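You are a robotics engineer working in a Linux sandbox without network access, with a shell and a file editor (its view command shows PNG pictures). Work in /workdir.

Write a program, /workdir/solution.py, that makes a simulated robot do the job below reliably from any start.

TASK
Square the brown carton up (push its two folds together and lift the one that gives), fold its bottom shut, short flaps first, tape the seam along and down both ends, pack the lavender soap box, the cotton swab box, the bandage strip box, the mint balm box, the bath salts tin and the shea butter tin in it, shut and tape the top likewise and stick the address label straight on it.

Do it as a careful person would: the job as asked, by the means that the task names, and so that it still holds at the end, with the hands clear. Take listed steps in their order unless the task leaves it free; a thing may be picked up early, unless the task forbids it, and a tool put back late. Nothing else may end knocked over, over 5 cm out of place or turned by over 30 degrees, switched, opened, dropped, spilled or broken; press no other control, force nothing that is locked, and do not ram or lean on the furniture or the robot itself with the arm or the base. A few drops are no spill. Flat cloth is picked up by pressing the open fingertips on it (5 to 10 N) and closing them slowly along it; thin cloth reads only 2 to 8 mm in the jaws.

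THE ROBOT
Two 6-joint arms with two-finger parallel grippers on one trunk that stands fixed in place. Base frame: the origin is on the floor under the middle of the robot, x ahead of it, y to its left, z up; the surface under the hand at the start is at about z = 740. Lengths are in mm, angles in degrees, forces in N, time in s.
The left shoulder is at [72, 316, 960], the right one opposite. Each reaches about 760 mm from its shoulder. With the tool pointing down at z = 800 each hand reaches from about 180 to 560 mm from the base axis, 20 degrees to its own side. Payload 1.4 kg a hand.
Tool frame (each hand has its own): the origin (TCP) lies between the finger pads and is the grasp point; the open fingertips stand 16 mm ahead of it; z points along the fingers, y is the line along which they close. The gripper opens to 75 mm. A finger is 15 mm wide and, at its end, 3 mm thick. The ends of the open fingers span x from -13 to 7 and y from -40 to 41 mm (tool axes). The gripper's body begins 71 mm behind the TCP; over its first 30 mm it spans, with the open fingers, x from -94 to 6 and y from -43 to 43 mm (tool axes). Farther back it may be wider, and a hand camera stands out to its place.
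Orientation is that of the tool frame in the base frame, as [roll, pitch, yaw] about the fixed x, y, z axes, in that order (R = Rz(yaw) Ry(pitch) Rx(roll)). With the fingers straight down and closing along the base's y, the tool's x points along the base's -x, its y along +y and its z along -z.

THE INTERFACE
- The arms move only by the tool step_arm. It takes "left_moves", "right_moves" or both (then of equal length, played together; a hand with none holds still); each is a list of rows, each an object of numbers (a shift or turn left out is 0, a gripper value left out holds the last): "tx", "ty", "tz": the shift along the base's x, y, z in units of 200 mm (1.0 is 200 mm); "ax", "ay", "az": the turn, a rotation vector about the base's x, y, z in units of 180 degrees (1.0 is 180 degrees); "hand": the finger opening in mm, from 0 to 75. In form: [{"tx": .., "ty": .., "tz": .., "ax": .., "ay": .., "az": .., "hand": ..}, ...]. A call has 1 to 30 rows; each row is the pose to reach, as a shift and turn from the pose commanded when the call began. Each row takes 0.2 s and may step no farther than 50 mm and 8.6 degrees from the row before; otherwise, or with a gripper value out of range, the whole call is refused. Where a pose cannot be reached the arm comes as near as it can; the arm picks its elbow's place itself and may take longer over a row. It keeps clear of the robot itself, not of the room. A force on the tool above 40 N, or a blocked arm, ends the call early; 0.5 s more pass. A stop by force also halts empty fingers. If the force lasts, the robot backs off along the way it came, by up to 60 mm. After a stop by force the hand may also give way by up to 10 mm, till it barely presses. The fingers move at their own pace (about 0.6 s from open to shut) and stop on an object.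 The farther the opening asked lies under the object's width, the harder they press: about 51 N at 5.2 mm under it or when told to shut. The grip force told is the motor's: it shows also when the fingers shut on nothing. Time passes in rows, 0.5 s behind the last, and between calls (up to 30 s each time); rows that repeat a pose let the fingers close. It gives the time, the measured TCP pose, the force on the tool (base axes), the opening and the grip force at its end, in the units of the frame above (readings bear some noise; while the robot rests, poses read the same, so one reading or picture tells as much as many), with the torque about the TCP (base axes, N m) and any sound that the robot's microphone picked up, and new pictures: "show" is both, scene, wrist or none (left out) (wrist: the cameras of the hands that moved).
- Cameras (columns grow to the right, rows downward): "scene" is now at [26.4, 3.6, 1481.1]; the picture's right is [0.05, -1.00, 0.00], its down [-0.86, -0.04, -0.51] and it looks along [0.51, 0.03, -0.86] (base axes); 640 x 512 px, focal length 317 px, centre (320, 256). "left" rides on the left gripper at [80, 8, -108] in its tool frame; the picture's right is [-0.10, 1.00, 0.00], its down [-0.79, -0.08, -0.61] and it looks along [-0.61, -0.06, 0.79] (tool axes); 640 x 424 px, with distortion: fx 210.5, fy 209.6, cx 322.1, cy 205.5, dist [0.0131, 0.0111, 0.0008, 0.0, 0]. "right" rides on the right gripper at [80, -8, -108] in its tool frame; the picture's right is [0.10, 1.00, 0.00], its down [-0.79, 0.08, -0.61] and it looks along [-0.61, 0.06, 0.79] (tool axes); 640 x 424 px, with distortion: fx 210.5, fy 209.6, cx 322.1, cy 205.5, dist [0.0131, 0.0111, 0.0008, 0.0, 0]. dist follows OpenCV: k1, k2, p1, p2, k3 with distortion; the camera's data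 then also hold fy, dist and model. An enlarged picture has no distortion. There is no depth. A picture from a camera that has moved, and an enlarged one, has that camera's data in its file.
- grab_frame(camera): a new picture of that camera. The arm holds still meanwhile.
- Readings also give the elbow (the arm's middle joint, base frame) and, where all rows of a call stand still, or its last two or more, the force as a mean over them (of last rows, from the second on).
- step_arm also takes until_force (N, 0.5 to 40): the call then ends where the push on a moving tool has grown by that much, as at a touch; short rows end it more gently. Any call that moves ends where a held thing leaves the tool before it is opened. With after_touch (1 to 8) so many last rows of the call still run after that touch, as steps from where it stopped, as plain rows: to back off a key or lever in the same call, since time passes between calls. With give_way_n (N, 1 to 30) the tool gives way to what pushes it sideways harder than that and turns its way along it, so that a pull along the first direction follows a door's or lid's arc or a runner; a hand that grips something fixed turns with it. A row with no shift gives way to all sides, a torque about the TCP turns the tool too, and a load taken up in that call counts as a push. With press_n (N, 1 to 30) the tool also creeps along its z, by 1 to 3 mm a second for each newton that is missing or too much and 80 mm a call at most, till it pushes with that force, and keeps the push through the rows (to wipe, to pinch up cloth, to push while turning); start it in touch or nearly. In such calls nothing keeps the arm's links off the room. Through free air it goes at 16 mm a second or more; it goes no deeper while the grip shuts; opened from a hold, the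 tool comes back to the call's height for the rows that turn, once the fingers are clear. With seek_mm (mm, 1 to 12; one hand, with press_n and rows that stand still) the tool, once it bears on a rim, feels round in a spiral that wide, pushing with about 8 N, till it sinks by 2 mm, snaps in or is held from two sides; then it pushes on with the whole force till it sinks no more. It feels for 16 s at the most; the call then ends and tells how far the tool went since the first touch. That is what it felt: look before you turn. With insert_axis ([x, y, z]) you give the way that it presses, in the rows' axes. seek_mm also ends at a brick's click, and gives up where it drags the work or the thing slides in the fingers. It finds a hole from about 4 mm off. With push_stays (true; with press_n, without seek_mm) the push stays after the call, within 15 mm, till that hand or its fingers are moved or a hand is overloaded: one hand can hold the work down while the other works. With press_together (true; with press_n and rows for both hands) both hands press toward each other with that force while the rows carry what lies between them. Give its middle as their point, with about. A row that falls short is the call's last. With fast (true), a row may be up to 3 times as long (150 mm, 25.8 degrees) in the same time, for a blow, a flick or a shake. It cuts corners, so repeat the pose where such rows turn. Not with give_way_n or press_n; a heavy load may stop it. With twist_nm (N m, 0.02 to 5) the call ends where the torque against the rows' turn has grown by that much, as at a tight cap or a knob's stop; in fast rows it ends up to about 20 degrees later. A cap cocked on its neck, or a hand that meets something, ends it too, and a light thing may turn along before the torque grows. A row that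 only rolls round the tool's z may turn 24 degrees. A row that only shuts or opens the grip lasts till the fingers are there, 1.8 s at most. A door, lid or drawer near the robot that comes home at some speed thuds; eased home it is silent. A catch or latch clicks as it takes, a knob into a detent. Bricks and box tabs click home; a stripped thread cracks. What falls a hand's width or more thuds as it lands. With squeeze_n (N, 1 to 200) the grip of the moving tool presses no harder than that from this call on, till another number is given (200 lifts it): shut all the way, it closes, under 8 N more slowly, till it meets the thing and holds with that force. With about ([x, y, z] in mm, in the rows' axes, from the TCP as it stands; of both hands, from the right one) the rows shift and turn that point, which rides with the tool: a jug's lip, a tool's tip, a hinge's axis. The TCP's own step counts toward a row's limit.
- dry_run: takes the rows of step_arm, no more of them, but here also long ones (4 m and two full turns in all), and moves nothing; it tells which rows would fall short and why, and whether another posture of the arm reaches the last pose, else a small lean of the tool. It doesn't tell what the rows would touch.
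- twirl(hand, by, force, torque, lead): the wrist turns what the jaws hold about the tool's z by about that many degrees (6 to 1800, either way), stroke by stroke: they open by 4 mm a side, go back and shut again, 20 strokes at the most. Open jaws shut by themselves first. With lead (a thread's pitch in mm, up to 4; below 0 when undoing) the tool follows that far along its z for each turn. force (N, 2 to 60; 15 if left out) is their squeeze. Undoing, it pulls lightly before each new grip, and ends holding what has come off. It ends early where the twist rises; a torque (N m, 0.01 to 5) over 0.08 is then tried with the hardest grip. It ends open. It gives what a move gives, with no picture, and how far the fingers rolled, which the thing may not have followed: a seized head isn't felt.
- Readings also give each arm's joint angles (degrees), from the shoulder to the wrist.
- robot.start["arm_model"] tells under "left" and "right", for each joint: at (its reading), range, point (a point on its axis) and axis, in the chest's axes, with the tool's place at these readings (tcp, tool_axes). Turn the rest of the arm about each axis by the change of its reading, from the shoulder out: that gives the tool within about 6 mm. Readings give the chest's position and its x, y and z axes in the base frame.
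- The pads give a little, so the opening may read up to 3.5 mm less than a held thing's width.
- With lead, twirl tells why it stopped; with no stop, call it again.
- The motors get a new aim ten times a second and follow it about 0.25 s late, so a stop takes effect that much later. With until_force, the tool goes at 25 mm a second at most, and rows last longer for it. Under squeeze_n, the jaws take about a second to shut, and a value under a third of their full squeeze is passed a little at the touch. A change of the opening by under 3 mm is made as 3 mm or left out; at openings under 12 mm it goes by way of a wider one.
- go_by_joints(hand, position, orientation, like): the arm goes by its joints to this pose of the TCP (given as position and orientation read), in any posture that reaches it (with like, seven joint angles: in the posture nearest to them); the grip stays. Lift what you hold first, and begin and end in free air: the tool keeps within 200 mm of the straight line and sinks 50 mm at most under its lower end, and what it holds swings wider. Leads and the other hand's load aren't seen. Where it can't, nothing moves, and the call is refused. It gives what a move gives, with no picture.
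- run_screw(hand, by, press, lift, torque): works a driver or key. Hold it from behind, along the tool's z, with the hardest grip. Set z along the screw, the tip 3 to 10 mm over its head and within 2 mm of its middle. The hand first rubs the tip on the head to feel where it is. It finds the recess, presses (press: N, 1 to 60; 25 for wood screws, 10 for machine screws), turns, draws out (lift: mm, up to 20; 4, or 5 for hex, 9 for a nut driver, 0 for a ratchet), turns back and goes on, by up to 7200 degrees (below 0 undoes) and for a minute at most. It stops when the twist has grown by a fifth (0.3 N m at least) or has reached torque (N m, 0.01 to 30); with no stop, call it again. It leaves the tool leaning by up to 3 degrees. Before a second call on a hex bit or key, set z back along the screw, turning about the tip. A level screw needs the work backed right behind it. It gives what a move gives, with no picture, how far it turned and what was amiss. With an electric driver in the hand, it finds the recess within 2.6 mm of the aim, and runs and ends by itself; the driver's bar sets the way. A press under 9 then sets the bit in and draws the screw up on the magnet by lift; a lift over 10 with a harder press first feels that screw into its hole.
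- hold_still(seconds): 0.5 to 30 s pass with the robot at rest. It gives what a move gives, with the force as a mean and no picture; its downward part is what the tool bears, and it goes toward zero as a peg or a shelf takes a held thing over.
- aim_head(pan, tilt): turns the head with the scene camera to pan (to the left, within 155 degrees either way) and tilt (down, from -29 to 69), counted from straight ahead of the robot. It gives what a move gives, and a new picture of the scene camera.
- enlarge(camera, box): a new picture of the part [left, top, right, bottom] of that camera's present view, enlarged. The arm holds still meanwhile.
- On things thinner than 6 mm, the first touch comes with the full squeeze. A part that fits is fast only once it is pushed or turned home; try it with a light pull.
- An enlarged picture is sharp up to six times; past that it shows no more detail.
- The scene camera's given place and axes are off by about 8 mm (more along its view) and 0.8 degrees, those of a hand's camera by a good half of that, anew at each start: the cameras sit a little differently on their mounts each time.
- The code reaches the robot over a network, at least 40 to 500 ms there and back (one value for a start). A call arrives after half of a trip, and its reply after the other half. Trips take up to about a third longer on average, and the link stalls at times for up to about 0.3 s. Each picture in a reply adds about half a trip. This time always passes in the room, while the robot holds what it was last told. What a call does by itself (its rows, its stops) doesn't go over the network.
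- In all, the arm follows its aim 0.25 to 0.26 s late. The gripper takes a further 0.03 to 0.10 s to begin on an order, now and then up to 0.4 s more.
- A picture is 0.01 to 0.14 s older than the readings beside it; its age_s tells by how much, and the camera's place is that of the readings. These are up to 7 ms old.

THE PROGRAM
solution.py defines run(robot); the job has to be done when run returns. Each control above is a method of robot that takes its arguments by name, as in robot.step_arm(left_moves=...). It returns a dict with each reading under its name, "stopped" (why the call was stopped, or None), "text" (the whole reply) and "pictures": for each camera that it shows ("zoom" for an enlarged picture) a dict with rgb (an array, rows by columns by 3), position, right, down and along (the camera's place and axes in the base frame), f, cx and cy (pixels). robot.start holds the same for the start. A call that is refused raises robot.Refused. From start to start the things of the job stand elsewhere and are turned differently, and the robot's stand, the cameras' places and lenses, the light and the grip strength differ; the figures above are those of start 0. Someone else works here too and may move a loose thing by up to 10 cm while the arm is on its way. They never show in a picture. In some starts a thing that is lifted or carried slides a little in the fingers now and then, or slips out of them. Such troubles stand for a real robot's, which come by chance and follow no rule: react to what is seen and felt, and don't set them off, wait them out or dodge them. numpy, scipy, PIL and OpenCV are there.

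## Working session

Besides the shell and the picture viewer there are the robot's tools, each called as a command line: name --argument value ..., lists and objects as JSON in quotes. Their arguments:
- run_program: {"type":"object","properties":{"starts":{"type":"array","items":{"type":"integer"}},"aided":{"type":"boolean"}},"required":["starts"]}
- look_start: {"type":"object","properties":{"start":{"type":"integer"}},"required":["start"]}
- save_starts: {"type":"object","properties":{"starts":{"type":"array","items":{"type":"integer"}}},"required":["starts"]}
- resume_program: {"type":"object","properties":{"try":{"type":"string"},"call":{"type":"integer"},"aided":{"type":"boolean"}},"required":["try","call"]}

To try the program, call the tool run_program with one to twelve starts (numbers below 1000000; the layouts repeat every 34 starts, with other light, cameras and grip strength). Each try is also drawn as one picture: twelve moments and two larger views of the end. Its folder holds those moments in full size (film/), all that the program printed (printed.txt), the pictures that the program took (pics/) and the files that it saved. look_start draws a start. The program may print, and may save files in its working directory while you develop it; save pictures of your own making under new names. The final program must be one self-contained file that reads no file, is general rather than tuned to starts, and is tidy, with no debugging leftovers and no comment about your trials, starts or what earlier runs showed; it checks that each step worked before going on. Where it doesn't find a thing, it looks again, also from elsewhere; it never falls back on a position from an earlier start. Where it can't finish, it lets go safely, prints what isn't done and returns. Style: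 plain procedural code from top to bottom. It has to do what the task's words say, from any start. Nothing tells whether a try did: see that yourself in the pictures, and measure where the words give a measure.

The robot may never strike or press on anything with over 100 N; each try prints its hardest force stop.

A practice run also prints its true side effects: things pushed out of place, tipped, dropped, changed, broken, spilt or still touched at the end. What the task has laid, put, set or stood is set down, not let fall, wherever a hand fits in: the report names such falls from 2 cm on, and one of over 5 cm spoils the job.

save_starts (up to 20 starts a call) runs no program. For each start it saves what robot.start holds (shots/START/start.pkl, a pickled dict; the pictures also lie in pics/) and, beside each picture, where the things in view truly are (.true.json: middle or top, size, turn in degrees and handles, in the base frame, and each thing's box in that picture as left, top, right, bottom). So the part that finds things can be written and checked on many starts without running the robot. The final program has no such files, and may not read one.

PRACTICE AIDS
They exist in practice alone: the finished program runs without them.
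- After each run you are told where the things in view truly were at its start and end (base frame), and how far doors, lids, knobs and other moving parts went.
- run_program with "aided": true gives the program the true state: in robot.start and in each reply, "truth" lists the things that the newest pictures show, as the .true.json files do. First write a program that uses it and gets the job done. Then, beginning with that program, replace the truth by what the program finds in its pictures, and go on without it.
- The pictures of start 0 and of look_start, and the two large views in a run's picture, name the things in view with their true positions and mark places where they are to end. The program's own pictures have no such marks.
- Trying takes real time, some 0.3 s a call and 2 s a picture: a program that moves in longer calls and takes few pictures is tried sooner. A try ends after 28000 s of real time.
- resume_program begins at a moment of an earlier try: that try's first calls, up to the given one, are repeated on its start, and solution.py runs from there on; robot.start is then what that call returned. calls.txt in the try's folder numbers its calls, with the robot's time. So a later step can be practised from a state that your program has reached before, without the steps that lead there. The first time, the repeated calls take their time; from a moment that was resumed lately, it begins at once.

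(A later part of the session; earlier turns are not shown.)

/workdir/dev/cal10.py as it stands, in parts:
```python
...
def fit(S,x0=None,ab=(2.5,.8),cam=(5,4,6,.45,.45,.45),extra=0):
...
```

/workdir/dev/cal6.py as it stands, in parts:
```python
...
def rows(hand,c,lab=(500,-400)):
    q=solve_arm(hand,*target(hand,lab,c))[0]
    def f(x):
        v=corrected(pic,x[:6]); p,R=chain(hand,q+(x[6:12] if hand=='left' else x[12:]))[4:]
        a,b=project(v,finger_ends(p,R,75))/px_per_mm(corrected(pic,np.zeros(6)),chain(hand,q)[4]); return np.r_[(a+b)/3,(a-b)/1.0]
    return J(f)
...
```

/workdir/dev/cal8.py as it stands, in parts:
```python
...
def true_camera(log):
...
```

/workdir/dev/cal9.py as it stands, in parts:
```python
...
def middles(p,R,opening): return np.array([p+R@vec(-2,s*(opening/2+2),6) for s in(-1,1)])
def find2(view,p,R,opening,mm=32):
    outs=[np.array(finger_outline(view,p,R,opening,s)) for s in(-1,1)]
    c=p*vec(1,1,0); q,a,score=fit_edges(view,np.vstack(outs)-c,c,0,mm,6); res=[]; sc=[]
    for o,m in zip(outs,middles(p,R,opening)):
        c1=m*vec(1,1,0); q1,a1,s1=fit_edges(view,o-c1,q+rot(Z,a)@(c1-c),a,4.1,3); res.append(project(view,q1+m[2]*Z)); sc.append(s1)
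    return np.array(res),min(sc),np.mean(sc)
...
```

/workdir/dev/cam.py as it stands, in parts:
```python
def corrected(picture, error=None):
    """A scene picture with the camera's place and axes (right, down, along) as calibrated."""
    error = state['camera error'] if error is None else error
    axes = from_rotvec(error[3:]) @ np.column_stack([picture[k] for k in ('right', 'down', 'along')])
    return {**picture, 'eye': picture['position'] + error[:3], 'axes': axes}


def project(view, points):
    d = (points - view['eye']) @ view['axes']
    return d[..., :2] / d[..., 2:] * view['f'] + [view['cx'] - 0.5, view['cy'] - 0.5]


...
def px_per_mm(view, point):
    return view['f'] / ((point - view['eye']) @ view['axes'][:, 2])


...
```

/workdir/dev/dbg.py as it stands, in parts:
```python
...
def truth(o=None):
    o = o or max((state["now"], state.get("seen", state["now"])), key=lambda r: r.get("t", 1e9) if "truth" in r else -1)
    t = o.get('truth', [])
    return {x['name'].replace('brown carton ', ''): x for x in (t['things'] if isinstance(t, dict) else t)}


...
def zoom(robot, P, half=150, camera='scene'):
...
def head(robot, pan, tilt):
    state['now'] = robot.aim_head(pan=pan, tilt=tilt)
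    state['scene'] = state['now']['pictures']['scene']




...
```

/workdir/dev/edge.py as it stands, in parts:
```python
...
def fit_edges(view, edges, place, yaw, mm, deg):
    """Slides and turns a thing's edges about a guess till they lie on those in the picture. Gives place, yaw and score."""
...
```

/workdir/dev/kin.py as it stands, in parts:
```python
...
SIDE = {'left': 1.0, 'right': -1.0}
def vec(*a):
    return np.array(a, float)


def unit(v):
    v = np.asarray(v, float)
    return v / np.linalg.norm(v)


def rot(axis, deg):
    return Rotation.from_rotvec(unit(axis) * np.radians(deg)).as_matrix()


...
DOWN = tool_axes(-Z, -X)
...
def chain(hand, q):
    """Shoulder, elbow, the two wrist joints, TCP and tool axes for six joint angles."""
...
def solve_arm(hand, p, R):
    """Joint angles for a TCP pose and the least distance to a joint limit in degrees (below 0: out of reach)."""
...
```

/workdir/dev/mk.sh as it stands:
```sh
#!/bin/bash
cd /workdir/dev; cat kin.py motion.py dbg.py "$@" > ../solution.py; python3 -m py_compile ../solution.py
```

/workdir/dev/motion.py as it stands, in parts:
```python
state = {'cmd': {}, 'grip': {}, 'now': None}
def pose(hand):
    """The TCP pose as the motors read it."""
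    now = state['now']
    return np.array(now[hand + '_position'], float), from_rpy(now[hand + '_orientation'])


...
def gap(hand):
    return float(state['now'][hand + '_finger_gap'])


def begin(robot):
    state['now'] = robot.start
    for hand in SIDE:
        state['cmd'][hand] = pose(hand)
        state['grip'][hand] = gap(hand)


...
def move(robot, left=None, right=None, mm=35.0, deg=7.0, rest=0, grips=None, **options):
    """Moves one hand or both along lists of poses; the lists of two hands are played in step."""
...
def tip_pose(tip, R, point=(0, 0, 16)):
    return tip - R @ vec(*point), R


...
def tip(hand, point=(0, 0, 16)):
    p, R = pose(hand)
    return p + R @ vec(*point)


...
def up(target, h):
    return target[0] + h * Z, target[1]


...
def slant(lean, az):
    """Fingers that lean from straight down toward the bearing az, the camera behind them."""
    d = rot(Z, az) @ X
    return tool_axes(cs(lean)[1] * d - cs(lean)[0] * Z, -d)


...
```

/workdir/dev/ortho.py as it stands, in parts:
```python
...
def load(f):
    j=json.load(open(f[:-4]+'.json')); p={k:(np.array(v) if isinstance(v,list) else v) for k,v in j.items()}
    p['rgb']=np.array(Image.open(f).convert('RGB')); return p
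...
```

```bash
cd /workdir/dev; cat > cal11.py <<'E'
exec(open('/workdir/dev/cal10.py').read().split("if __name__=='__main__':\n  old")[0])
def grav(hand,q):
    def U(q):
        sh,el,w1,w2,p,R=chain(hand,q); return 0.8*(w2+R@vec(-30,0,80))[2]+0.7*w1[2]+1.0*(el+w1)[2]/2+1.0*el[2]
    return -np.array([(U(q+.01*e)-U(q))/.01 for e in np.eye(6)])*0.00981*57.3
D=pickle.load(open('/tmp/cal10.pkl','rb')); data=[]
for k,(d,(x,S,Q)) in enumerate(D.items()):
    for (hand,q,g,pic,seen),qc in zip(S,Q):
        v=corrected(pic,x); p,R=chain(hand,q)[4:]; sc=px_per_mm(v,p)
        def f(y):
            v=corrected(pic,x+y[:6]); p,R=chain(hand,q+y[6:12])[4:]; p=p+y[12:15]+R@y[15:18]
            a,b=(project(v,middles(p,R,g))-seen)/sc; return np.r_[(a+b)/1.6,(a-b)/.5]
        f0=f(np.zeros(18)); J=np.column_stack([(f(e*.01)-f0)/.01 for e in np.eye(18)])
        data.append((k,int(hand=='right'),f0,J,grav(hand,q),qc-q))
print(np.array([d[4] for d in data[:8]]).round(1)); print(np.array([d[5] for d in data[:8]]).round(2))
def model(opts):
    cols={}; rows=[]
    for k,h,f0,J,G,E in data:
        r={}
        for i in range(6):
            r[('cam',k,i,(5,4,6,.45,.45,.45)[i])]=J[:,i]; r[('off',k,h,i,(1,1,1,2,2,3)[i])]=J[:,6+i]
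            if 'flex' in opts: r[('flex',i,(1,.3,.3,1,1,1)[i])]=J[:,6+i]*G[i]
            if 'lashg' in opts: r[('lashg',i,1)]=J[:,6+i]*np.tanh(G[i]/.1)
            if 'lashe' in opts: r[('lashe',i,1)]=J[:,6+i]*np.tanh(E[i]/.1)
            if 'mean' in opts: r[('mean',i,1)]=J[:,6+i]
        for i in range(3):
            if 'base' in opts: r[('base',k,h,i,4)]=J[:,12+i]
            if 'tool' in opts: r[('tool',k,h,i,2)]=J[:,15+i]
            if 'cbase' in opts: r[('cbase',i,6)]=J[:,12+i]*(1 if i!=1 else 1-2*h)
            if 'ctool' in opts: r[('ctool',i,3)]=J[:,15+i]
        rows.append(r)
        for c in r: cols.setdefault(c,len(cols))
    A=np.zeros((4*len(rows),len(cols)))
    for n,r in enumerate(rows):
        for c,v in r.items(): A[4*n:4*n+4,cols[c]]=v*c[-1]
    b=-np.concatenate([d[2] for d in data]); C=A@A.T+np.eye(len(b)); w=np.linalg.solve(C,b); x=A.T@w
    print(opts,'nll',round(b@w/2+np.linalg.slogdet(C)[1]/2,1),'rms',np.sqrt((w.reshape(-1,4)**2).mean(0)).round(2))
    val=lambda n:np.array([x[i]*c[-1] for c,i in cols.items() if c[0]==n])
    for n in opts.split():
        if n not in('base','tool'): print('     ',n,val(n).round(2))
    print('      cam',val('cam').reshape(4,6).round(1).tolist())
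for o in('','flex','lashg','lashe','mean','base','tool','cbase','ctool','flex ctool','flex ctool cbase','flex lashe','flex base','flex tool'): model(o)
E
time python3 cal11.py
```

```text
[[-0.   7.4  4.4  0.3  0.6  0. ]
 [-0.   9.5  5.1  0.4  0.1  0.1]
 [-0.   8.4  5.2  0.3 -0.   0. ]
 [-0.   4.9  4.5  0.9  0.1 -0.2]
 [-0.   5.8  5.5  0.6  0.4 -0. ]
 [-0.   0.3  6.2  1.2  0.  -0.2]
 [-0.  -0.9  5.8  1.  -0.1 -0. ]
 [-0.  -1.1  5.5  0.6  0.3 -0.2]]
[[ 0.03  0.17 -0.15  0.04 -0.43 -0.44]
 [ 0.09  0.3  -0.27  0.35  0.4   0.47]
 [ 0.17 -0.06 -0.16  0.47  0.44  0.33]
 [ 0.17 -0.03  0.22 -0.39 -0.1  -0.6 ]
 [ 0.03  0.2  -0.56  0.95 -0.29  0.05]
 [ 0.13 -0.14  0.25 -0.73  0.41  0.18]
 [ 0.04  0.25 -0.15  0.56  0.45  0.64]
 [ 0.02  0.34 -0.2   0.11 -0.51 -0.92]]
 nll 286.6 rms [0.95 0.68 0.87 0.71]
      cam [[15.5, 0.4, 4.4, -0.0, 1.5, -0.9], [-0.5, -0.0, 4.2, -0.1, 0.8, 0.2], [6.0, -1.8, 5.5, -0.2, 1.4, 0.2], [13.6, 0.4, 3.3, -0.0, 1.4, 1.7]]
flex nll 280.3 rms [0.83 0.67 0.84 0.73]
      flex [-0.   -0.01  0.01  0.65  0.37  0.4 ]
      cam [[13.9, 0.4, 3.7, -0.0, 1.3, -0.9], [-2.0, -0.1, 3.7, -0.1, 0.6, 0.2], [4.8, -1.7, 5.0, -0.3, 1.2, 0.2], [12.0, 0.3, 2.4, -0.0, 1.2, 1.7]]
lashg nll 284.1 rms [0.79 0.67 0.81 0.67]
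      lashg [-0.    0.23  0.37  0.12  0.26  0.1 ]
      cam [[15.5, 0.5, 4.0, -0.0, 1.6, -0.9], [-0.3, -0.3, 3.9, -0.1, 0.9, 0.2], [6.0, -1.8, 4.9, -0.2, 1.5, 0.3], [13.6, -0.3, 2.9, 0.0, 1.5, 1.7]]
lashe nll 295.4 rms [0.88 0.69 0.82 0.73]
      lashe [-0.05  0.01  0.1  -0.02 -0.12  0.02]
      cam [[14.7, 0.5, 4.7, -0.0, 1.3, -0.8], [-1.1, -0.5, 4.0, -0.1, 0.7, 0.2], [5.4, -2.0, 4.9, -0.2, 1.3, 0.2], [13.0, 0.2, 3.0, -0.1, 1.3, 1.7]]
mean nll 289.6 rms [0.95 0.68 0.87 0.71]
      mean [-0.09  0.43  0.23  0.58  0.21  0.08]
      cam [[15.6, 0.4, 4.3, -0.0, 1.5, -0.9], [-0.4, -0.0, 4.2, -0.1, 0.8, 0.2], [6.1, -1.8, 5.5, -0.2, 1.4, 0.2], [13.7, 0.4, 3.3, -0.0, 1.4, 1.7]]
base nll 281.7 rms [0.88 0.55 0.92 0.61]
      cam [[11.9, 0.3, 3.6, -0.1, 1.5, -0.4], [-0.9, -0.1, 3.9, -0.1, 0.7, 0.1], [4.1, -1.1, 4.8, -0.3, 1.3, 0.1], [10.7, 0.5, 3.0, -0.0, 1.5, 0.6]]
tool nll 300.9 rms [0.85 0.63 0.84 0.63]
      cam [[15.0, 0.9, 4.4, -0.1, 1.4, -0.9], [-1.6, -0.3, 4.7, -0.1, 0.7, 0.2], [4.9, -1.6, 5.7, -0.2, 1.3, 0.3], [13.5, 0.1, 3.6, -0.0, 1.4, 1.7]]
cbase nll 280.0 rms [0.88 0.53 0.92 0.61]
      cbase [-7.18  0.83 -3.69]
      cam [[6.7, 0.3, 0.7, -0.1, 1.5, -0.4], [-6.1, -0.1, 1.0, -0.1, 0.8, 0.1], [-1.1, -1.1, 1.9, -0.3, 1.4, 0.1], [5.6, 0.5, 0.1, -0.0, 1.5, 0.6]]
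ctool nll 304.6 rms [0.84 0.64 0.84 0.62]
      ctool [-0.21 -0.21 -0.68]
      cam [[14.9, 0.9, 4.5, -0.1, 1.4, -0.9], [-1.7, -0.3, 4.7, -0.1, 0.7, 0.2], [4.8, -1.7, 5.7, -0.2, 1.3, 0.3], [13.5, 0.1, 3.7, -0.0, 1.4, 1.7]]
flex ctool nll 305.0 rms [0.8  0.64 0.81 0.68]
      flex [-0.   -0.01  0.04  0.48  0.3   0.81]
      ctool [-0.24 -0.16 -0.26]
      cam [[13.9, 0.9, 3.4, -0.1, 1.3, -0.9], [-2.6, -0.3, 3.9, -0.1, 0.5, 0.2], [4.2, -1.5, 5.0, -0.2, 1.1, 0.3], [12.2, 0.2, 2.4, -0.0, 1.2, 1.7]]
flex ctool cbase nll 302.8 rms [0.77 0.53 0.82 0.63]
      flex [-0.   -0.01  0.    0.54  0.3   0.72]
      ctool [-0.12 -0.13  0.08]
      cbase [-6.13  0.61 -3.27]
      cam [[6.3, 0.5, 0.4, -0.1, 1.3, -0.4], [-6.3, -0.2, 1.0, -0.1, 0.6, 0.1], [-1.1, -0.7, 1.8, -0.3, 1.2, 0.1], [5.4, 0.4, 0.1, -0.0, 1.3, 0.6]]
flex lashe nll 295.7 rms [0.81 0.7  0.82 0.74]
      flex [-0.   -0.02 -0.01  0.58  0.27  0.18]
      lashe [-0.04  0.02  0.07  0.04 -0.06  0.07]
      cam [[13.6, 0.5, 4.1, -0.0, 1.2, -0.9], [-2.2, -0.2, 3.7, -0.1, 0.5, 0.2], [4.7, -1.8, 5.0, -0.3, 1.1, 0.2], [11.8, 0.3, 2.3, -0.1, 1.2, 1.7]]
flex base nll 278.4 rms [0.8  0.6  0.86 0.65]
      flex [-0.   -0.02 -0.    0.59  0.27  0.62]
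      cam [[10.6, 0.3, 3.1, -0.1, 1.3, -0.4], [-1.9, -0.0, 3.5, -0.1, 0.5, 0.1], [3.4, -0.9, 4.5, -0.3, 1.1, 0.1], [9.3, 0.5, 2.3, -0.0, 1.2, 0.6]]
flex tool nll 301.0 rms [0.81 0.64 0.81 0.68]
      flex [-0.   -0.01  0.03  0.51  0.3   0.73]
      cam [[14.0, 0.9, 3.4, -0.1, 1.3, -0.9], [-2.6, -0.3, 3.9, -0.1, 0.5, 0.2], [4.2, -1.5, 5.0, -0.2, 1.1, 0.3], [12.2, 0.2, 2.3, -0.0, 1.2, 1.6]]
real	0m1.281s
user	0m1.039s
sys	0m0.161s
```

```bash
cd /workdir/dev; python3 - <<'E'
import pickle,numpy as np
np.set_printoptions(suppress=True,precision=4,linewidth=200)
log=pickle.load(open('../runs/061_start28/cal.pkl','rb'))
for p in [log[k] for k in('wide','right','mid','left')]+[log['shows'][i][3] for i in(0,6,10)]:
    print({k:np.array(v).round(4).tolist() for k,v in p.items() if k!='rgb'})
for k,v in log['truth'].items(): print(k,{a:b for a,b in v.items() if a in('centre','size','yaw','top','tilt')})
E
head -20 ../runs/061_start28/calls.txt | cut -c1-200
```

```text
{'position': [30.9, 0.1, 1485.7], 'right': [0.0013, -1.0, 0.0], 'down': [-0.8287, -0.0011, -0.5597], 'along': [0.5597, 0.0007, -0.8287], 'f': 303.6, 'cx': 320.0, 'cy': 256.0, 'age_s': 0.023}
{'position': [30.9, 0.1, 1485.7], 'right': [0.0012, -1.0, 0.0], 'down': [-0.8287, -0.001, -0.5596], 'along': [0.5596, 0.0007, -0.8287], 'f': 1192.0, 'cx': -200.2, 'cy': 354.2, 'age_s': 0.03}
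{'position': [30.9, 0.1, 1485.7], 'right': [0.0012, -1.0, 0.0], 'down': [-0.8287, -0.001, -0.5596], 'along': [0.5596, 0.0007, -0.8287], 'f': 925.2, 'cx': 289.5, 'cy': 289.5, 'age_s': 0.026}
{'position': [30.9, 0.1, 1485.7], 'right': [0.0012, -1.0, 0.0], 'down': [-0.8287, -0.001, -0.5596], 'along': [0.5596, 0.0007, -0.8288], 'f': 1134.6, 'cx': 751.6, 'cy': 328.9, 'age_s': 0.046}
{'position': [30.9, 0.1, 1485.7], 'right': [0.0012, -1.0, 0.0], 'down': [-0.8288, -0.001, -0.5596], 'along': [0.5596, 0.0007, -0.8288], 'f': 2135.1, 'cx': 548.6, 'cy': 270.1, 'age_s': 0.054}
{'position': [30.9, 0.1, 1485.7], 'right': [0.0012, -1.0, 0.0], 'down': [-0.8287, -0.001, -0.5596], 'along': [0.5596, 0.0007, -0.8287], 'f': 1358.7, 'cx': 76.1, 'cy': 175.4, 'age_s': 0.022}
{'position': [30.9, 0.1, 1485.7], 'right': [0.0013, -1.0, 0.0], 'down': [-0.8288, -0.001, -0.5596], 'along': [0.5596, 0.0007, -0.8288], 'f': 2129.3, 'cx': -153.4, 'cy': 266.5, 'age_s': 0.042}
brown carton {'centre': [501.0, 24.0, 742.0], 'size': [220.0, 96.0, 4.0], 'yaw': -97.0, 'tilt': 0}
lavender soap box {'centre': [563.0, 250.0, 763.0], 'size': [75.0, 50.0, 28.0], 'yaw': -169.0, 'tilt': 0}
inside {'top': [459.0, 30.0, 818.0], 'size': [208.0, 138.0], 'yaw': -97.0}
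cotton swab box {'centre': [455.0, 229.0, 764.0], 'size': [75.0, 50.0, 30.0], 'yaw': -169.0, 'tilt': 0}
bandage strip box {'centre': [547.0, 333.0, 762.0], 'size': [70.0, 45.0, 26.0], 'yaw': -169.0, 'tilt': 0}
mint balm box {'centre': [439.0, 312.0, 766.0], 'size': [70.0, 40.0, 34.0], 'yaw': -169.0, 'tilt': 0}
bath salts tin {'centre': [532.0, 412.0, 773.0], 'size': [46.0, 46.0, 48.0], 'yaw': -169.0, 'tilt': 0}
shea butter tin {'centre': [424.0, 391.0, 766.0], 'size': [50.0, 50.0, 34.0], 'yaw': -169.0, 'tilt': 0}
address label {'centre': [593.0, -451.0, 824.0], 'size': [76.0, 114.0, 0.0], 'yaw': -89.0, 'tilt': 0}
toiletries work board {'centre': [492.0, 328.0, 744.0], 'size': [220.0, 260.0, 9.0], 'yaw': -169.0, 'tilt': 0}
1 1.0 s step_arm
2 4.4 s step_arm
3 5.6 s aim_head
4 5.7 s enlarge
5 5.8 s enlarge
6 6.0 s enlarge
7 9.6 s step_arm
8 9.7 s enlarge
9 13.1 s step_arm
10 13.2 s enlarge
11 14.6 s step_arm
12 14.7 s enlarge
13 17.0 s step_arm
14 17.0 s enlarge
15 18.7 s step_arm
16 18.7 s enlarge
17 21.6 s step_arm
18 21.7 s enlarge
19 23.9 s step_arm
20 24.0 s enlarge
```

```bash
cd /workdir/dev; python3 - <<'E'
s=open('cal11.py').read()
s=s.replace("a,b=(project(v,middles(p,R,g))-seen)/sc","v['f']=v['f']*(1+y[19]/100); a,b=(project(v,middles(p,R,g+y[18]))-seen)/sc").replace("f(np.zeros(18))","f(np.zeros(20))").replace("np.eye(18)","np.eye(20)")
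s=s.replace("        for i in range(3):\n","        if 'gap' in opts: r[('gap',k,h,1.5)]=J[:,18]\n        if 'cgap' in opts: r[('cgap',1.5)]=J[:,18]\n        if 'foc' in opts: r[('foc',k,1)]=J[:,19]\n        for i in range(3):\n")
s=s.replace("def model(opts):\n","def model(opts):\n    opts=opts.split()\n").replace("for n in opts.split()","for n in opts")
s=s[:s.index("for o in(")]+"for o in('','gap','cgap','foc','cgap flex','cgap cbase','cgap lashg','cgap flex base'): model(o)\n"
s=s.replace("print(np.array([d[4]","#")
open('cal11.py','w').write(s)
E
python3 cal11.py
```

```text
[] nll 286.6 rms [0.95 0.68 0.87 0.71]
      cam [[15.5, 0.4, 4.4, -0.0, 1.5, -0.9], [-0.5, -0.0, 4.2, -0.1, 0.8, 0.2], [6.0, -1.8, 5.5, -0.2, 1.4, 0.2], [13.6, 0.4, 3.3, -0.0, 1.4, 1.7]]
['gap'] nll 293.0 rms [0.89 0.63 0.92 0.64]
      gap [-0.43 -0.22 -0.6  -0.4  -0.6  -0.31 -0.66 -0.41]
      cam [[15.8, 0.6, 2.4, -0.1, 1.5, -0.9], [-0.2, 0.0, 1.3, -0.1, 0.7, 0.2], [6.2, -1.7, 2.9, -0.2, 1.4, 0.2], [14.3, 0.3, 0.2, -0.0, 1.4, 1.6]]
['cgap'] nll 283.4 rms [0.88 0.65 0.92 0.67]
      cgap [-0.48]
      cam [[15.9, 0.5, 1.5, -0.0, 1.5, -0.9], [-0.2, -0.2, 1.4, -0.1, 0.8, 0.2], [6.2, -2.1, 2.7, -0.2, 1.4, 0.2], [14.2, 0.2, 0.4, -0.0, 1.4, 1.7]]
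['foc'] nll 288.1 rms [0.94 0.68 0.88 0.71]
      foc [ 0.32 -0.65 -0.26  0.03]
      cam [[14.6, 0.4, 5.8, -0.0, 1.5, -0.9], [1.1, -0.2, 1.3, -0.1, 0.8, 0.2], [6.5, -2.0, 4.4, -0.2, 1.4, 0.2], [13.5, 0.4, 3.4, -0.0, 1.4, 1.7]]
['cgap', 'flex'] nll 278.8 rms [0.81 0.64 0.87 0.71]
      cgap [-0.42]
      flex [-0.   -0.01  0.05  0.55  0.34  0.57]
      cam [[14.1, 0.5, 0.7, -0.0, 1.2, -0.9], [-1.9, -0.2, 0.9, -0.1, 0.5, 0.2], [4.8, -1.9, 2.2, -0.3, 1.1, 0.2], [12.3, 0.2, -0.7, -0.0, 1.1, 1.7]]
['cgap', 'cbase'] nll 280.4 rms [0.87 0.57 0.93 0.65]
      cgap [-0.35]
      cbase [-7.9   0.61 -2.03]
      cam [[8.3, 0.5, 0.5, -0.0, 1.5, -0.9], [-8.0, -0.3, 0.4, -0.1, 0.8, 0.2], [-1.8, -2.2, 1.6, -0.2, 1.4, 0.2], [6.9, 0.1, -0.5, -0.0, 1.5, 1.7]]
['cgap', 'lashg'] nll 281.5 rms [0.74 0.65 0.85 0.64]
      cgap [-0.48]
      lashg [-0.    0.18  0.55  0.13  0.28  0.15]
      cam [[15.7, 0.5, 1.0, -0.0, 1.5, -0.9], [-0.3, -0.3, 1.0, -0.1, 0.8, 0.2], [6.0, -2.0, 2.0, -0.2, 1.4, 0.3], [14.0, -0.3, -0.2, -0.0, 1.4, 1.7]]
['cgap', 'flex', 'base'] nll 278.2 rms [0.78 0.59 0.88 0.64]
      cgap [-0.37]
      flex [-0.   -0.02  0.03  0.54  0.29  0.66]
      cam [[10.8, 0.3, 0.8, -0.1, 1.2, -0.4], [-1.7, -0.1, 1.4, -0.1, 0.5, 0.1], [3.5, -0.9, 2.4, -0.3, 1.1, 0.1], [9.5, 0.5, 0.0, -0.0, 1.2, 0.6]]
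```

```bash
cd /workdir/dev; python3 - <<'E'
import pickle,numpy as np
s=pickle.load(open('../shots/0/start.pkl','rb'))
m=s['arm_model']['left']
print(m if not isinstance(m,dict) else {k:v for k,v in m.items()})
E
```

```text
{'at': [-54.77, 1.94, 0.01, 105.88, 71.7, 90.48, -54.5], 'range': [[-148.0, 173.0], [-88.0, 118.0], [0.0, 0.0], [2.0, 175.0], [-88.0, 88.0], [2.0, 178.0], [-118.0, 118.0]], 'point': [[60.0, 300.0, -40.9], [71.6, 316.3, 0.0], [71.6, 316.3, 0.0], [76.7, 323.6, 263.8], [221.9, 529.1, 246.0], [245.0, 561.9, 172.3], [222.1, 530.1, 136.7]], 'axis': [[0.0, 0.0, -1.0], [-0.8168, 0.5769, 0.0], [0.0, 0.0, 0.0], [-0.8168, 0.5769, 0.0], [-0.8168, 0.5769, 0.0], [0.5768, 0.8168, 0.0084], [0.0021, -0.0117, 0.9999]], 'slides': [False, False, False, False, False, False, False], 'tcp': [177.8, 531.4, 5.8], 'tool_axes': [[-1.0, -0.0047, 0.002], [-0.0047, 0.9999, 0.0117], [-0.0021, 0.0117, -0.9999]]}
```

```bash
cd /workdir/dev
cat > e23.py <<'E'
PARK = {'left': (vec(200, 520, 1020), DOWN), 'right': (vec(200, -520, 1020), DOWN)}
def run(robot):
    begin(robot)
    move(robot, left=up(pose('left'), 50), right=up(pose('right'), 50))
    move(robot, **PARK)
    head(robot, 0, 56)
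    T = truth(); lab = vec(*T['address label']['centre'])
    eye = np.array(state['scene']['position'])
    log = {'truth': T, 'wide': state['scene'], 'shows': []}
    log['right'] = zoom(robot, lab + vec(0, 60, -40), 240)['pictures']['zoom']
    log['mid'] = zoom(robot, lab + vec(-20, 420, -84), 320)['pictures']['zoom']
    log['left'] = zoom(robot, lab + vec(0, 800, -70), 260)['pictures']['zoom']
    rng = np.random.default_rng(1)
    for hand, s in SIDE.items():
        C = []
        while len(C) < 28:
            P = vec(rng.uniform(200, min(600, lab[0] + 70)), s * rng.uniform(-130, 450), (830, 880, 950, 1080)[len(C) % 4])
            p, R = t = tip_pose(P, slant(rng.uniform(0, 95), rng.uniform(-180, 180)) @ rot(Z, rng.uniform(-180, 180)))
            d = unit(p - eye) @ R
            if d[2] > .65 or abs(d[1]) > .55: continue
            q, m = solve_arm(hand, *t)
            if m < 6: continue
            sh, el, w1, w2, _, _ = chain(hand, q)
            body = np.array([p + R @ vec(a, b, c) for a in (-94, 95) for b in (-65, 65) for c in (-55, -120)])
            if body[:, 2].min() < 860 or min(w1[2], w2[2]) < 900 or body[:, 0].max() > lab[0] + 110 or np.hypot(*w2[:2]) < 170: continue
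            if P[2] < 860 and abs(P[1] - lab[1] - 60) < 170: continue
            if abs(d[1]) < .4 and d[0] < -.3 and -.2 < d[2]: pass
            if any(np.linalg.norm(np.cross(Q - eye, unit(p - eye))) < 105 for Q in np.r_[np.linspace(el, w1, 6), [w2]]): continue
            C.append((q, t))
        q0 = solve_arm(hand, *PARK[hand])[0]
        while C:
            q0, t = C.pop(int(np.argmin([np.abs(q - q0).sum() for q, _ in C])))
            move(robot, **{hand: [(vec(*state['cmd'][hand][0][:2], 1020), state['cmd'][hand][1]), (vec(*t[0][:2], 1020), t[1]), t]}, rest=1, mm=45, deg=8)
            if state['now']['stopped']: print(hand, state['now']['stopped'][:80])
            before = pose(hand)
            o = zoom(robot, tip(hand, (0, 0, 0)), 110)
            if hand + '_position' in o: state['now'] = o
            log['shows'].append((hand, pose(hand), gap(hand), o['pictures']['zoom'], state['cmd'][hand], before))
        move(robot, **{hand: [up(state['cmd'][hand], 100), PARK[hand]]})
    print(o.keys())
    pickle.dump(log, open('cal.pkl', 'wb'))
E
./mk.sh e23.py
```

```text
(no output)
```

run_program --starts '[25,28,1]' --aided true

```text
start 25: the program ran to its end; ended at 215 s after 120 calls; force stops 0; side effects: none; picture: runs/062_start25/film.png
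truly, at the start (base frame, mm): brown carton middle [318.0, -38.0, 742.0], turned -85.0 degrees; lavender soap box middle [360.0, 359.0, 763.0], turned 5.0 degrees; brown carton inside top [276.0, -41.0, 818.0], turned -85.0 degrees; cotton swab box middle [470.0, 369.0, 764.0], turned 5.0 degrees; bandage strip box middle [368.0, 275.0, 762.0], turned 5.0 degrees; mint balm box middle [477.0, 285.0, 766.0], turned 5.0 degrees; bath salts tin middle [375.0, 195.0, 773.0], turned 5.0 degrees; shea butter tin middle [485.0, 205.0, 766.0], turned 5.0 degrees; address label middle [430.0, -498.0, 824.0], turned -90.0 degrees; toiletries work board middle [423.0, 275.0, 744.0], turned 5.0 degrees; brown carton front bottom flap middle [232.0, -45.0, 742.0], turned to 0.0 degrees (shut 90.0, open 0.0); brown carton left bottom flap middle [233.0, -10.0, 748.0], turned to 0.0 degrees (shut 90.0, open 0.0); brown carton left wall middle [315.0, -3.0, 748.0], turned to 2.0 degrees (shut 90.0, open 0.0); brown carton back bottom flap middle [244.0, -194.0, 751.0], turned to 0.0 degrees (shut 90.0, open 0.0); brown carton back wall middle [330.0, -187.0, 751.0], turned to 178.0 degrees (shut 90.0, open 0.0); brown carton front top flap middle [404.0, -31.0, 742.0], turned to 0.0 degrees (shut 90.0, open 0.0)
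truly, at the end (base frame, mm): brown carton middle [318.0, -38.0, 742.0], turned -85.0 degrees; lavender soap box middle [360.0, 359.0, 763.0], turned 5.0 degrees; brown carton inside top [276.0, -41.0, 818.0], turned -85.0 degrees; cotton swab box middle [470.0, 369.0, 764.0], turned 5.0 degrees; bandage strip box middle [368.0, 275.0, 762.0], turned 5.0 degrees; mint balm box middle [477.0, 285.0, 766.0], turned 5.0 degrees; bath salts tin middle [375.0, 195.0, 773.0], turned 5.0 degrees; shea butter tin middle [485.0, 205.0, 766.0], turned 5.0 degrees; address label middle [430.0, -498.0, 824.0], turned -90.0 degrees; label feeder middle [456.0, -498.0, 786.0], turned -90.0 degrees; packing work board middle [405.0, -435.0, 744.0], turned -90.0 degrees; red tape gun middle [403.0, -372.0, 778.0], turned 0.0 degrees; brown carton right bottom flap middle [251.0, -229.0, 744.0], turned to -0.0 degrees (shut 90.0, open 0.0); brown carton back bottom flap middle [244.0, -194.0, 751.0], turned to 0.0 degrees (shut 90.0, open 0.0); brown carton right wall middle [333.0, -222.0, 744.0], turned to 2.0 degrees (shut 90.0, open 0.0); toiletries work board middle [423.0, 275.0, 744.0], turned 5.0 degrees
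truly, parts that move: brown carton front bottom flap turns from 90 (shut) to 0 (open) degrees: 0 at the start, 0 to 0 on the way, 0 at the end; brown carton left bottom flap turns from 90 (shut) to 0 (open) degrees: 0 at the start, 0 to 0 on the way, 0 at the end; brown carton left wall turns from 90 (shut) to 0 (open) degrees: 2 at the start, 2 to 2 on the way, 2 at the end; brown carton back bottom flap turns from 90 (shut) to 0 (open) degrees: 0 at the start, 0 to 0 on the way, 0 at the end; brown carton back wall turns from 90 (shut) to 0 (open) degrees: 178 at the start, 178 to 178 on the way, 178 at the end; brown carton front top flap turns from 90 (shut) to 0 (open) degrees: 0 at the start, 0 to 0 on the way, 0 at the end; brown carton left top flap turns from 90 (shut) to 0 (open) degrees: 0 at the start, 0 to 0 on the way, 0 at the end; brown carton back top flap turns from 90 (shut) to 0 (open) degrees: 0 at the start, 0 to 0 on the way, 0 at the end
dict_keys(['stopped', 'text', '6.27 times; it has an f, cx and cy of its own', 'truth', 'pictures'])

start 28: the program ran to its end; ended at 194 s after 120 calls; force stops 0; side effects: none; picture: runs/062_start28/film.png
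truly, at the start (base frame, mm): brown carton middle [501.0, 24.0, 742.0], turned -97.0 degrees; lavender soap box middle [563.0, 250.0, 763.0], turned -169.0 degrees; brown carton inside top [459.0, 30.0, 818.0], turned -97.0 degrees; cotton swab box middle [455.0, 229.0, 764.0], turned -169.0 degrees; bandage strip box middle [547.0, 333.0, 762.0], turned -169.0 degrees; mint balm box middle [439.0, 312.0, 766.0], turned -169.0 degrees; bath salts tin middle [532.0, 412.0, 773.0], turned -169.0 degrees; shea butter tin middle [424.0, 391.0, 766.0], turned -169.0 degrees; address label middle [593.0, -451.0, 824.0], turned -89.0 degrees; brown carton back bottom flap middle [397.0, -114.0, 751.0], turned to 0.0 degrees (shut 90.0, open 0.0); brown carton front bottom flap middle [416.0, 35.0, 742.0], turned to 0.0 degrees (shut 90.0, open 0.0); brown carton right bottom flap middle [396.0, -149.0, 744.0], turned to -0.0 degrees (shut 90.0, open 0.0); brown carton left bottom flap middle [424.0, 70.0, 748.0], turned to 0.0 degrees (shut 90.0, open 0.0); brown carton back wall middle [482.0, -124.0, 751.0], turned to 178.0 degrees (shut 90.0, open 0.0); brown carton left wall middle [506.0, 59.0, 748.0], turned to 2.0 degrees (shut 90.0, open 0.0); brown carton back top flap middle [568.0, -135.0, 751.0], turned to 0.0 degrees (shut 90.0, open 0.0)
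truly, at the end (base frame, mm): brown carton middle [501.0, 24.0, 742.0], turned -97.0 degrees; lavender soap box middle [563.0, 250.0, 763.0], turned -169.0 degrees; brown carton inside top [459.0, 30.0, 818.0], turned -97.0 degrees; cotton swab box middle [455.0, 229.0, 764.0], turned -169.0 degrees; bandage strip box middle [547.0, 333.0, 762.0], turned -169.0 degrees; mint balm box middle [439.0, 312.0, 766.0], turned -169.0 degrees; bath salts tin middle [532.0, 412.0, 773.0], turned -169.0 degrees; shea butter tin middle [424.0, 391.0, 766.0], turned -169.0 degrees; address label middle [593.0, -451.0, 824.0], turned -89.0 degrees; toiletries work board middle [492.0, 328.0, 744.0], turned -169.0 degrees
truly, parts that move: brown carton back bottom flap turns from 90 (shut) to 0 (open) degrees: 0 at the start, 0 to 0 on the way, 0 at the end; brown carton front bottom flap turns from 90 (shut) to 0 (open) degrees: 0 at the start, 0 to 0 on the way, 0 at the end; brown carton right bottom flap turns from 90 (shut) to 0 (open) degrees: -0 at the start, -0 to -0 on the way, -0 at the end; brown carton left bottom flap turns from 90 (shut) to 0 (open) degrees: 0 at the start, 0 to 0 on the way, 0 at the end; brown carton back wall turns from 90 (shut) to 0 (open) degrees: 178 at the start, 178 to 178 on the way, 178 at the end; brown carton left wall turns from 90 (shut) to 0 (open) degrees: 2 at the start, 2 to 2 on the way, 2 at the end; brown carton back top flap turns from 90 (shut) to 0 (open) degrees: 0 at the start, 0 to 0 on the way, 0 at the end; brown carton left top flap turns from 90 (shut) to 0 (open) degrees: 0 at the start, 0 to 0 on the way, 0 at the end
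left left hand out of reach, approached as far as the arm can: row 19 (row 19: the ar
dict_keys(['stopped', 'text', '7.19 times; it has an f, cx and cy of its own', 'truth', 'pictures'])

start 1: the program ran to its end; ended at 216 s after 120 calls; force stops 0; side effects: none; picture: runs/062_start1/film.png
truly, at the start (base frame, mm): brown carton middle [471.0, 85.0, 742.0], turned -90.0 degrees; lavender soap box middle [694.0, 523.0, 763.0], turned -75.0 degrees; brown carton inside top [428.0, 85.0, 818.0], turned -90.0 degrees; cotton swab box middle [724.0, 417.0, 764.0], turned -75.0 degrees; bandage strip box middle [612.0, 500.0, 762.0], turned -75.0 degrees; mint balm box middle [642.0, 394.0, 766.0], turned -75.0 degrees; bath salts tin middle [535.0, 479.0, 773.0], turned -75.0 degrees; shea butter tin middle [564.0, 373.0, 766.0], turned -75.0 degrees; address label middle [530.0, -398.0, 824.0], turned -90.0 degrees; brown carton back bottom flap middle [384.0, -65.0, 751.0], turned to 0.0 degrees (shut 90.0, open 0.0); brown carton front bottom flap middle [384.0, 85.0, 742.0], turned to 0.0 degrees (shut 90.0, open 0.0); brown carton left bottom flap middle [388.0, 120.0, 748.0], turned to 0.0 degrees (shut 90.0, open 0.0); brown carton back wall middle [470.0, -65.0, 751.0], turned to 178.0 degrees (shut 90.0, open 0.0); brown carton left wall middle [471.0, 120.0, 748.0], turned to 2.0 degrees (shut 90.0, open 0.0); brown carton back top flap middle [557.0, -65.0, 751.0], turned to 0.0 degrees (shut 90.0, open 0.0); brown carton front top flap middle [557.0, 85.0, 742.0], turned to 0.0 degrees (shut 90.0, open 0.0)
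truly, at the end (base frame, mm): brown carton middle [471.0, 85.0, 742.0], turned -90.0 degrees; lavender soap box middle [694.0, 523.0, 763.0], turned -75.0 degrees; brown carton inside top [428.0, 85.0, 818.0], turned -90.0 degrees; cotton swab box middle [724.0, 417.0, 764.0], turned -75.0 degrees; bandage strip box middle [612.0, 500.0, 762.0], turned -75.0 degrees; mint balm box middle [642.0, 394.0, 766.0], turned -75.0 degrees; bath salts tin middle [535.0, 479.0, 773.0], turned -75.0 degrees; shea butter tin middle [564.0, 373.0, 766.0], turned -75.0 degrees; address label middle [530.0, -398.0, 824.0], turned -90.0 degrees; label feeder middle [556.0, -398.0, 786.0], turned -90.0 degrees; packing work board middle [505.0, -335.0, 744.0], turned -90.0 degrees
truly, parts that move: brown carton back bottom flap turns from 90 (shut) to 0 (open) degrees: 0 at the start, 0 to 0 on the way, 0 at the end; brown carton front bottom flap turns from 90 (shut) to 0 (open) degrees: 0 at the start, 0 to 0 on the way, 0 at the end; brown carton left bottom flap turns from 90 (shut) to 0 (open) degrees: 0 at the start, 0 to 0 on the way, 0 at the end; brown carton back wall turns from 90 (shut) to 0 (open) degrees: 178 at the start, 178 to 178 on the way, 178 at the end; brown carton left wall turns from 90 (shut) to 0 (open) degrees: 2 at the start, 2 to 2 on the way, 2 at the end; brown carton back top flap turns from 90 (shut) to 0 (open) degrees: 0 at the start, 0 to 0 on the way, 0 at the end; brown carton front top flap turns from 90 (shut) to 0 (open) degrees: 0 at the start, 0 to 0 on the way, 0 at the end; brown carton left top flap turns from 90 (shut) to 0 (open) degrees: 0 at the start, 0 to 0 on the way, 0 at the end
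left left hand out of reach, approached as far as the arm can: row 19 (row 19: the ar
dict_keys(['stopped', 'text', '8.39 times; it has an f, cx and cy of its own', 'truth', 'pictures'])
```

```bash
cd /workdir/dev; cat > cal12.py <<'E'
exec(open('/workdir/dev/cal10.py').read().split("if __name__=='__main__':\n  old")[0])
old=pickle.load(open('/tmp/cal10.pkl','rb')); out={}
for d in sorted(glob.glob('/workdir/runs/062*')):
    log=pickle.load(open(d+'/cal.pkl','rb')); x,_=true_camera(log)
    o=old[d.replace('062','061')]; y,_=fit(o[1],x); off={'left':y[6:12],'right':y[12:18]}
    for mm in(20,8.1):
        S=[];Q=[]
        for i,(hand,(p,R),g,pic,cmd,_) in enumerate(log['shows']):
            q=solve_arm(hand,p,R)[0]; s,sc,_=find2(corrected(pic,x),*chain(hand,q+off[hand])[4:],g,mm)
            if sc>.72: S.append((hand,q,g,pic,s)); Q.append(solve_arm(hand,*cmd)[0])
        y,r=fit(S,x); off={'left':y[6:12],'right':y[12:18]}
    print(d,len(S),x.round(1),y[6:18].round(1),(np.median(np.abs(r),0)*1.5).round(2))
    y,r=fit(S); print('  free',(y[:6]-x).round(1),y[6:18].round(1),(np.median(np.abs(r),0)*1.5).round(2))
    keep=np.abs(r).max(1)<4; print(keep.sum())
    out[d]=(x,[s for s,k in zip(S,keep) if k]+o[1],[s for s,k in zip(Q,keep) if k]+o[2])
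pickle.dump(out,open('/tmp/cal12.pkl','wb'))
E
python3 cal12.py; sed -i 's/cal10.pkl/cal12.pkl/; s/reshape(4,6)/reshape(-1,6)/' cal11.py; python3 cal11.py
```

```text
/workdir/runs/062_start1 35 [  6.4  -0.7 -11.6   0.3  -0.    0.9] [-0.6 -0.8  1.2 -1.1 -1.1 -2.4  0.2 -0.1  0.1 -0.1  0.4 -2.2] [1.98 1.79 0.42 0.75]
  free [ 6.6 -0.6  6.4 -0.1  0.6 -1. ] [ 0.7  0.  -0.6 -0.8 -1.  -2.  -0.8  0.1 -0.5  1.6  0.8 -1.9] [0.46 0.65 0.35 0.25]
34
/workdir/runs/062_start25 38 [ 3.5  1.9 -1.2 -0.9 -0.   0.7] [-0.  -0.2 -0.8  1.8 -0.3  4.2 -0.   0.2 -0.2 -0.1 -0.6 -3. ] [2.98 2.39 0.97 0.75]
  free [ 1.  -5.9  4.8  0.2  1.   0.3] [-0.2  0.1  0.1  2.7  0.4  4.9 -0.   0.2  0.5  1.1 -0.2 -2.6] [0.87 0.82 0.5  0.35]
37
/workdir/runs/062_start28 36 [-4.2 -5.4  4.3  0.1  0.4 -0. ] [ 0.1  0.3 -1.   1.6  0.  -0.7 -0.7 -0.3  1.  -1.2 -1.8 -0.2] [2.32 1.87 0.34 1.11]
  free [ 7.3  0.6  3.7 -0.2  0.8  1.7] [-1.8  0.1  0.5  2.1 -0.  -0.9  0.8  0.7 -0.9 -0.8 -1.6 -0.4] [0.76 0.88 0.31 0.57]
35
[] nll 521.9 rms [1.06 1.15 1.06 0.79]
      cam [[15.7, -0.6, 6.4, -0.1, 1.5, -1.0], [5.1, -3.8, 6.1, -0.0, 1.4, 0.3], [14.0, 1.3, 4.4, -0.2, 1.5, 1.8]]
['gap'] nll 524.8 rms [1.04 1.15 1.06 0.74]
      gap [-0.16 -0.19 -0.16 -0.05 -0.36 -0.58]
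      cam [[15.5, -0.7, 5.7, -0.0, 1.5, -1.0], [4.9, -3.8, 5.7, -0.0, 1.4, 0.3], [13.5, 1.0, 2.6, -0.1, 1.4, 1.8]]
['cgap'] nll 517.5 rms [1.05 1.16 1.06 0.75]
      cgap [-0.24]
      cam [[15.4, -0.7, 5.5, -0.0, 1.5, -1.0], [4.8, -4.0, 5.1, -0.0, 1.4, 0.3], [13.7, 1.2, 3.5, -0.2, 1.4, 1.8]]
['foc'] nll 524.0 rms [1.05 1.15 1.06 0.79]
      foc [ 0.01 -0.47 -0.11]
      cam [[15.6, -0.6, 6.5, -0.1, 1.5, -1.0], [6.3, -3.8, 3.7, -0.0, 1.4, 0.3], [14.4, 1.4, 3.8, -0.2, 1.5, 1.8]]
['cgap', 'flex'] nll 455.6 rms [0.87 0.86 1.09 0.74]
      cgap [-0.16]
      flex [-0.    0.01 -0.02  0.77  0.37 -0.74]
      cam [[15.0, -0.9, 3.8, -0.0, 1.4, -1.0], [3.9, -3.9, 4.4, -0.0, 1.2, 0.3], [12.5, 1.0, 2.1, -0.1, 1.3, 1.8]]
['cgap', 'cbase'] nll 482.1 rms [0.98 1.   1.07 0.75]
      cgap [0.01]
      cbase [-9.23  1.55 -4.61]
      cam [[6.8, -0.3, 2.1, -0.0, 1.6, -1.0], [-5.2, -4.3, 2.1, 0.0, 1.3, 0.3], [4.9, 1.5, 0.4, -0.2, 1.5, 1.8]]
['cgap', 'lashg'] nll 472.9 rms [0.92 0.95 1.03 0.77]
      cgap [-0.22]
      lashg [-0.    0.18  0.13  0.27  0.11 -0.15]
      cam [[15.8, -0.7, 4.0, -0.0, 1.5, -1.0], [4.5, -4.1, 3.9, 0.0, 1.3, 0.3], [13.5, 0.8, 2.0, -0.1, 1.4, 1.8]]
['cgap', 'flex', 'base'] nll 442.6 rms [0.85 0.76 1.07 0.74]
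      cgap [0.03]
      flex [-0.   -0.01 -0.04  0.66  0.21 -0.49]
      cam [[11.0, -0.6, 4.2, -0.0, 1.4, -0.4], [2.4, -2.6, 5.0, -0.0, 1.2, 0.1], [9.1, 1.2, 3.3, -0.1, 1.3, 0.7]]
```

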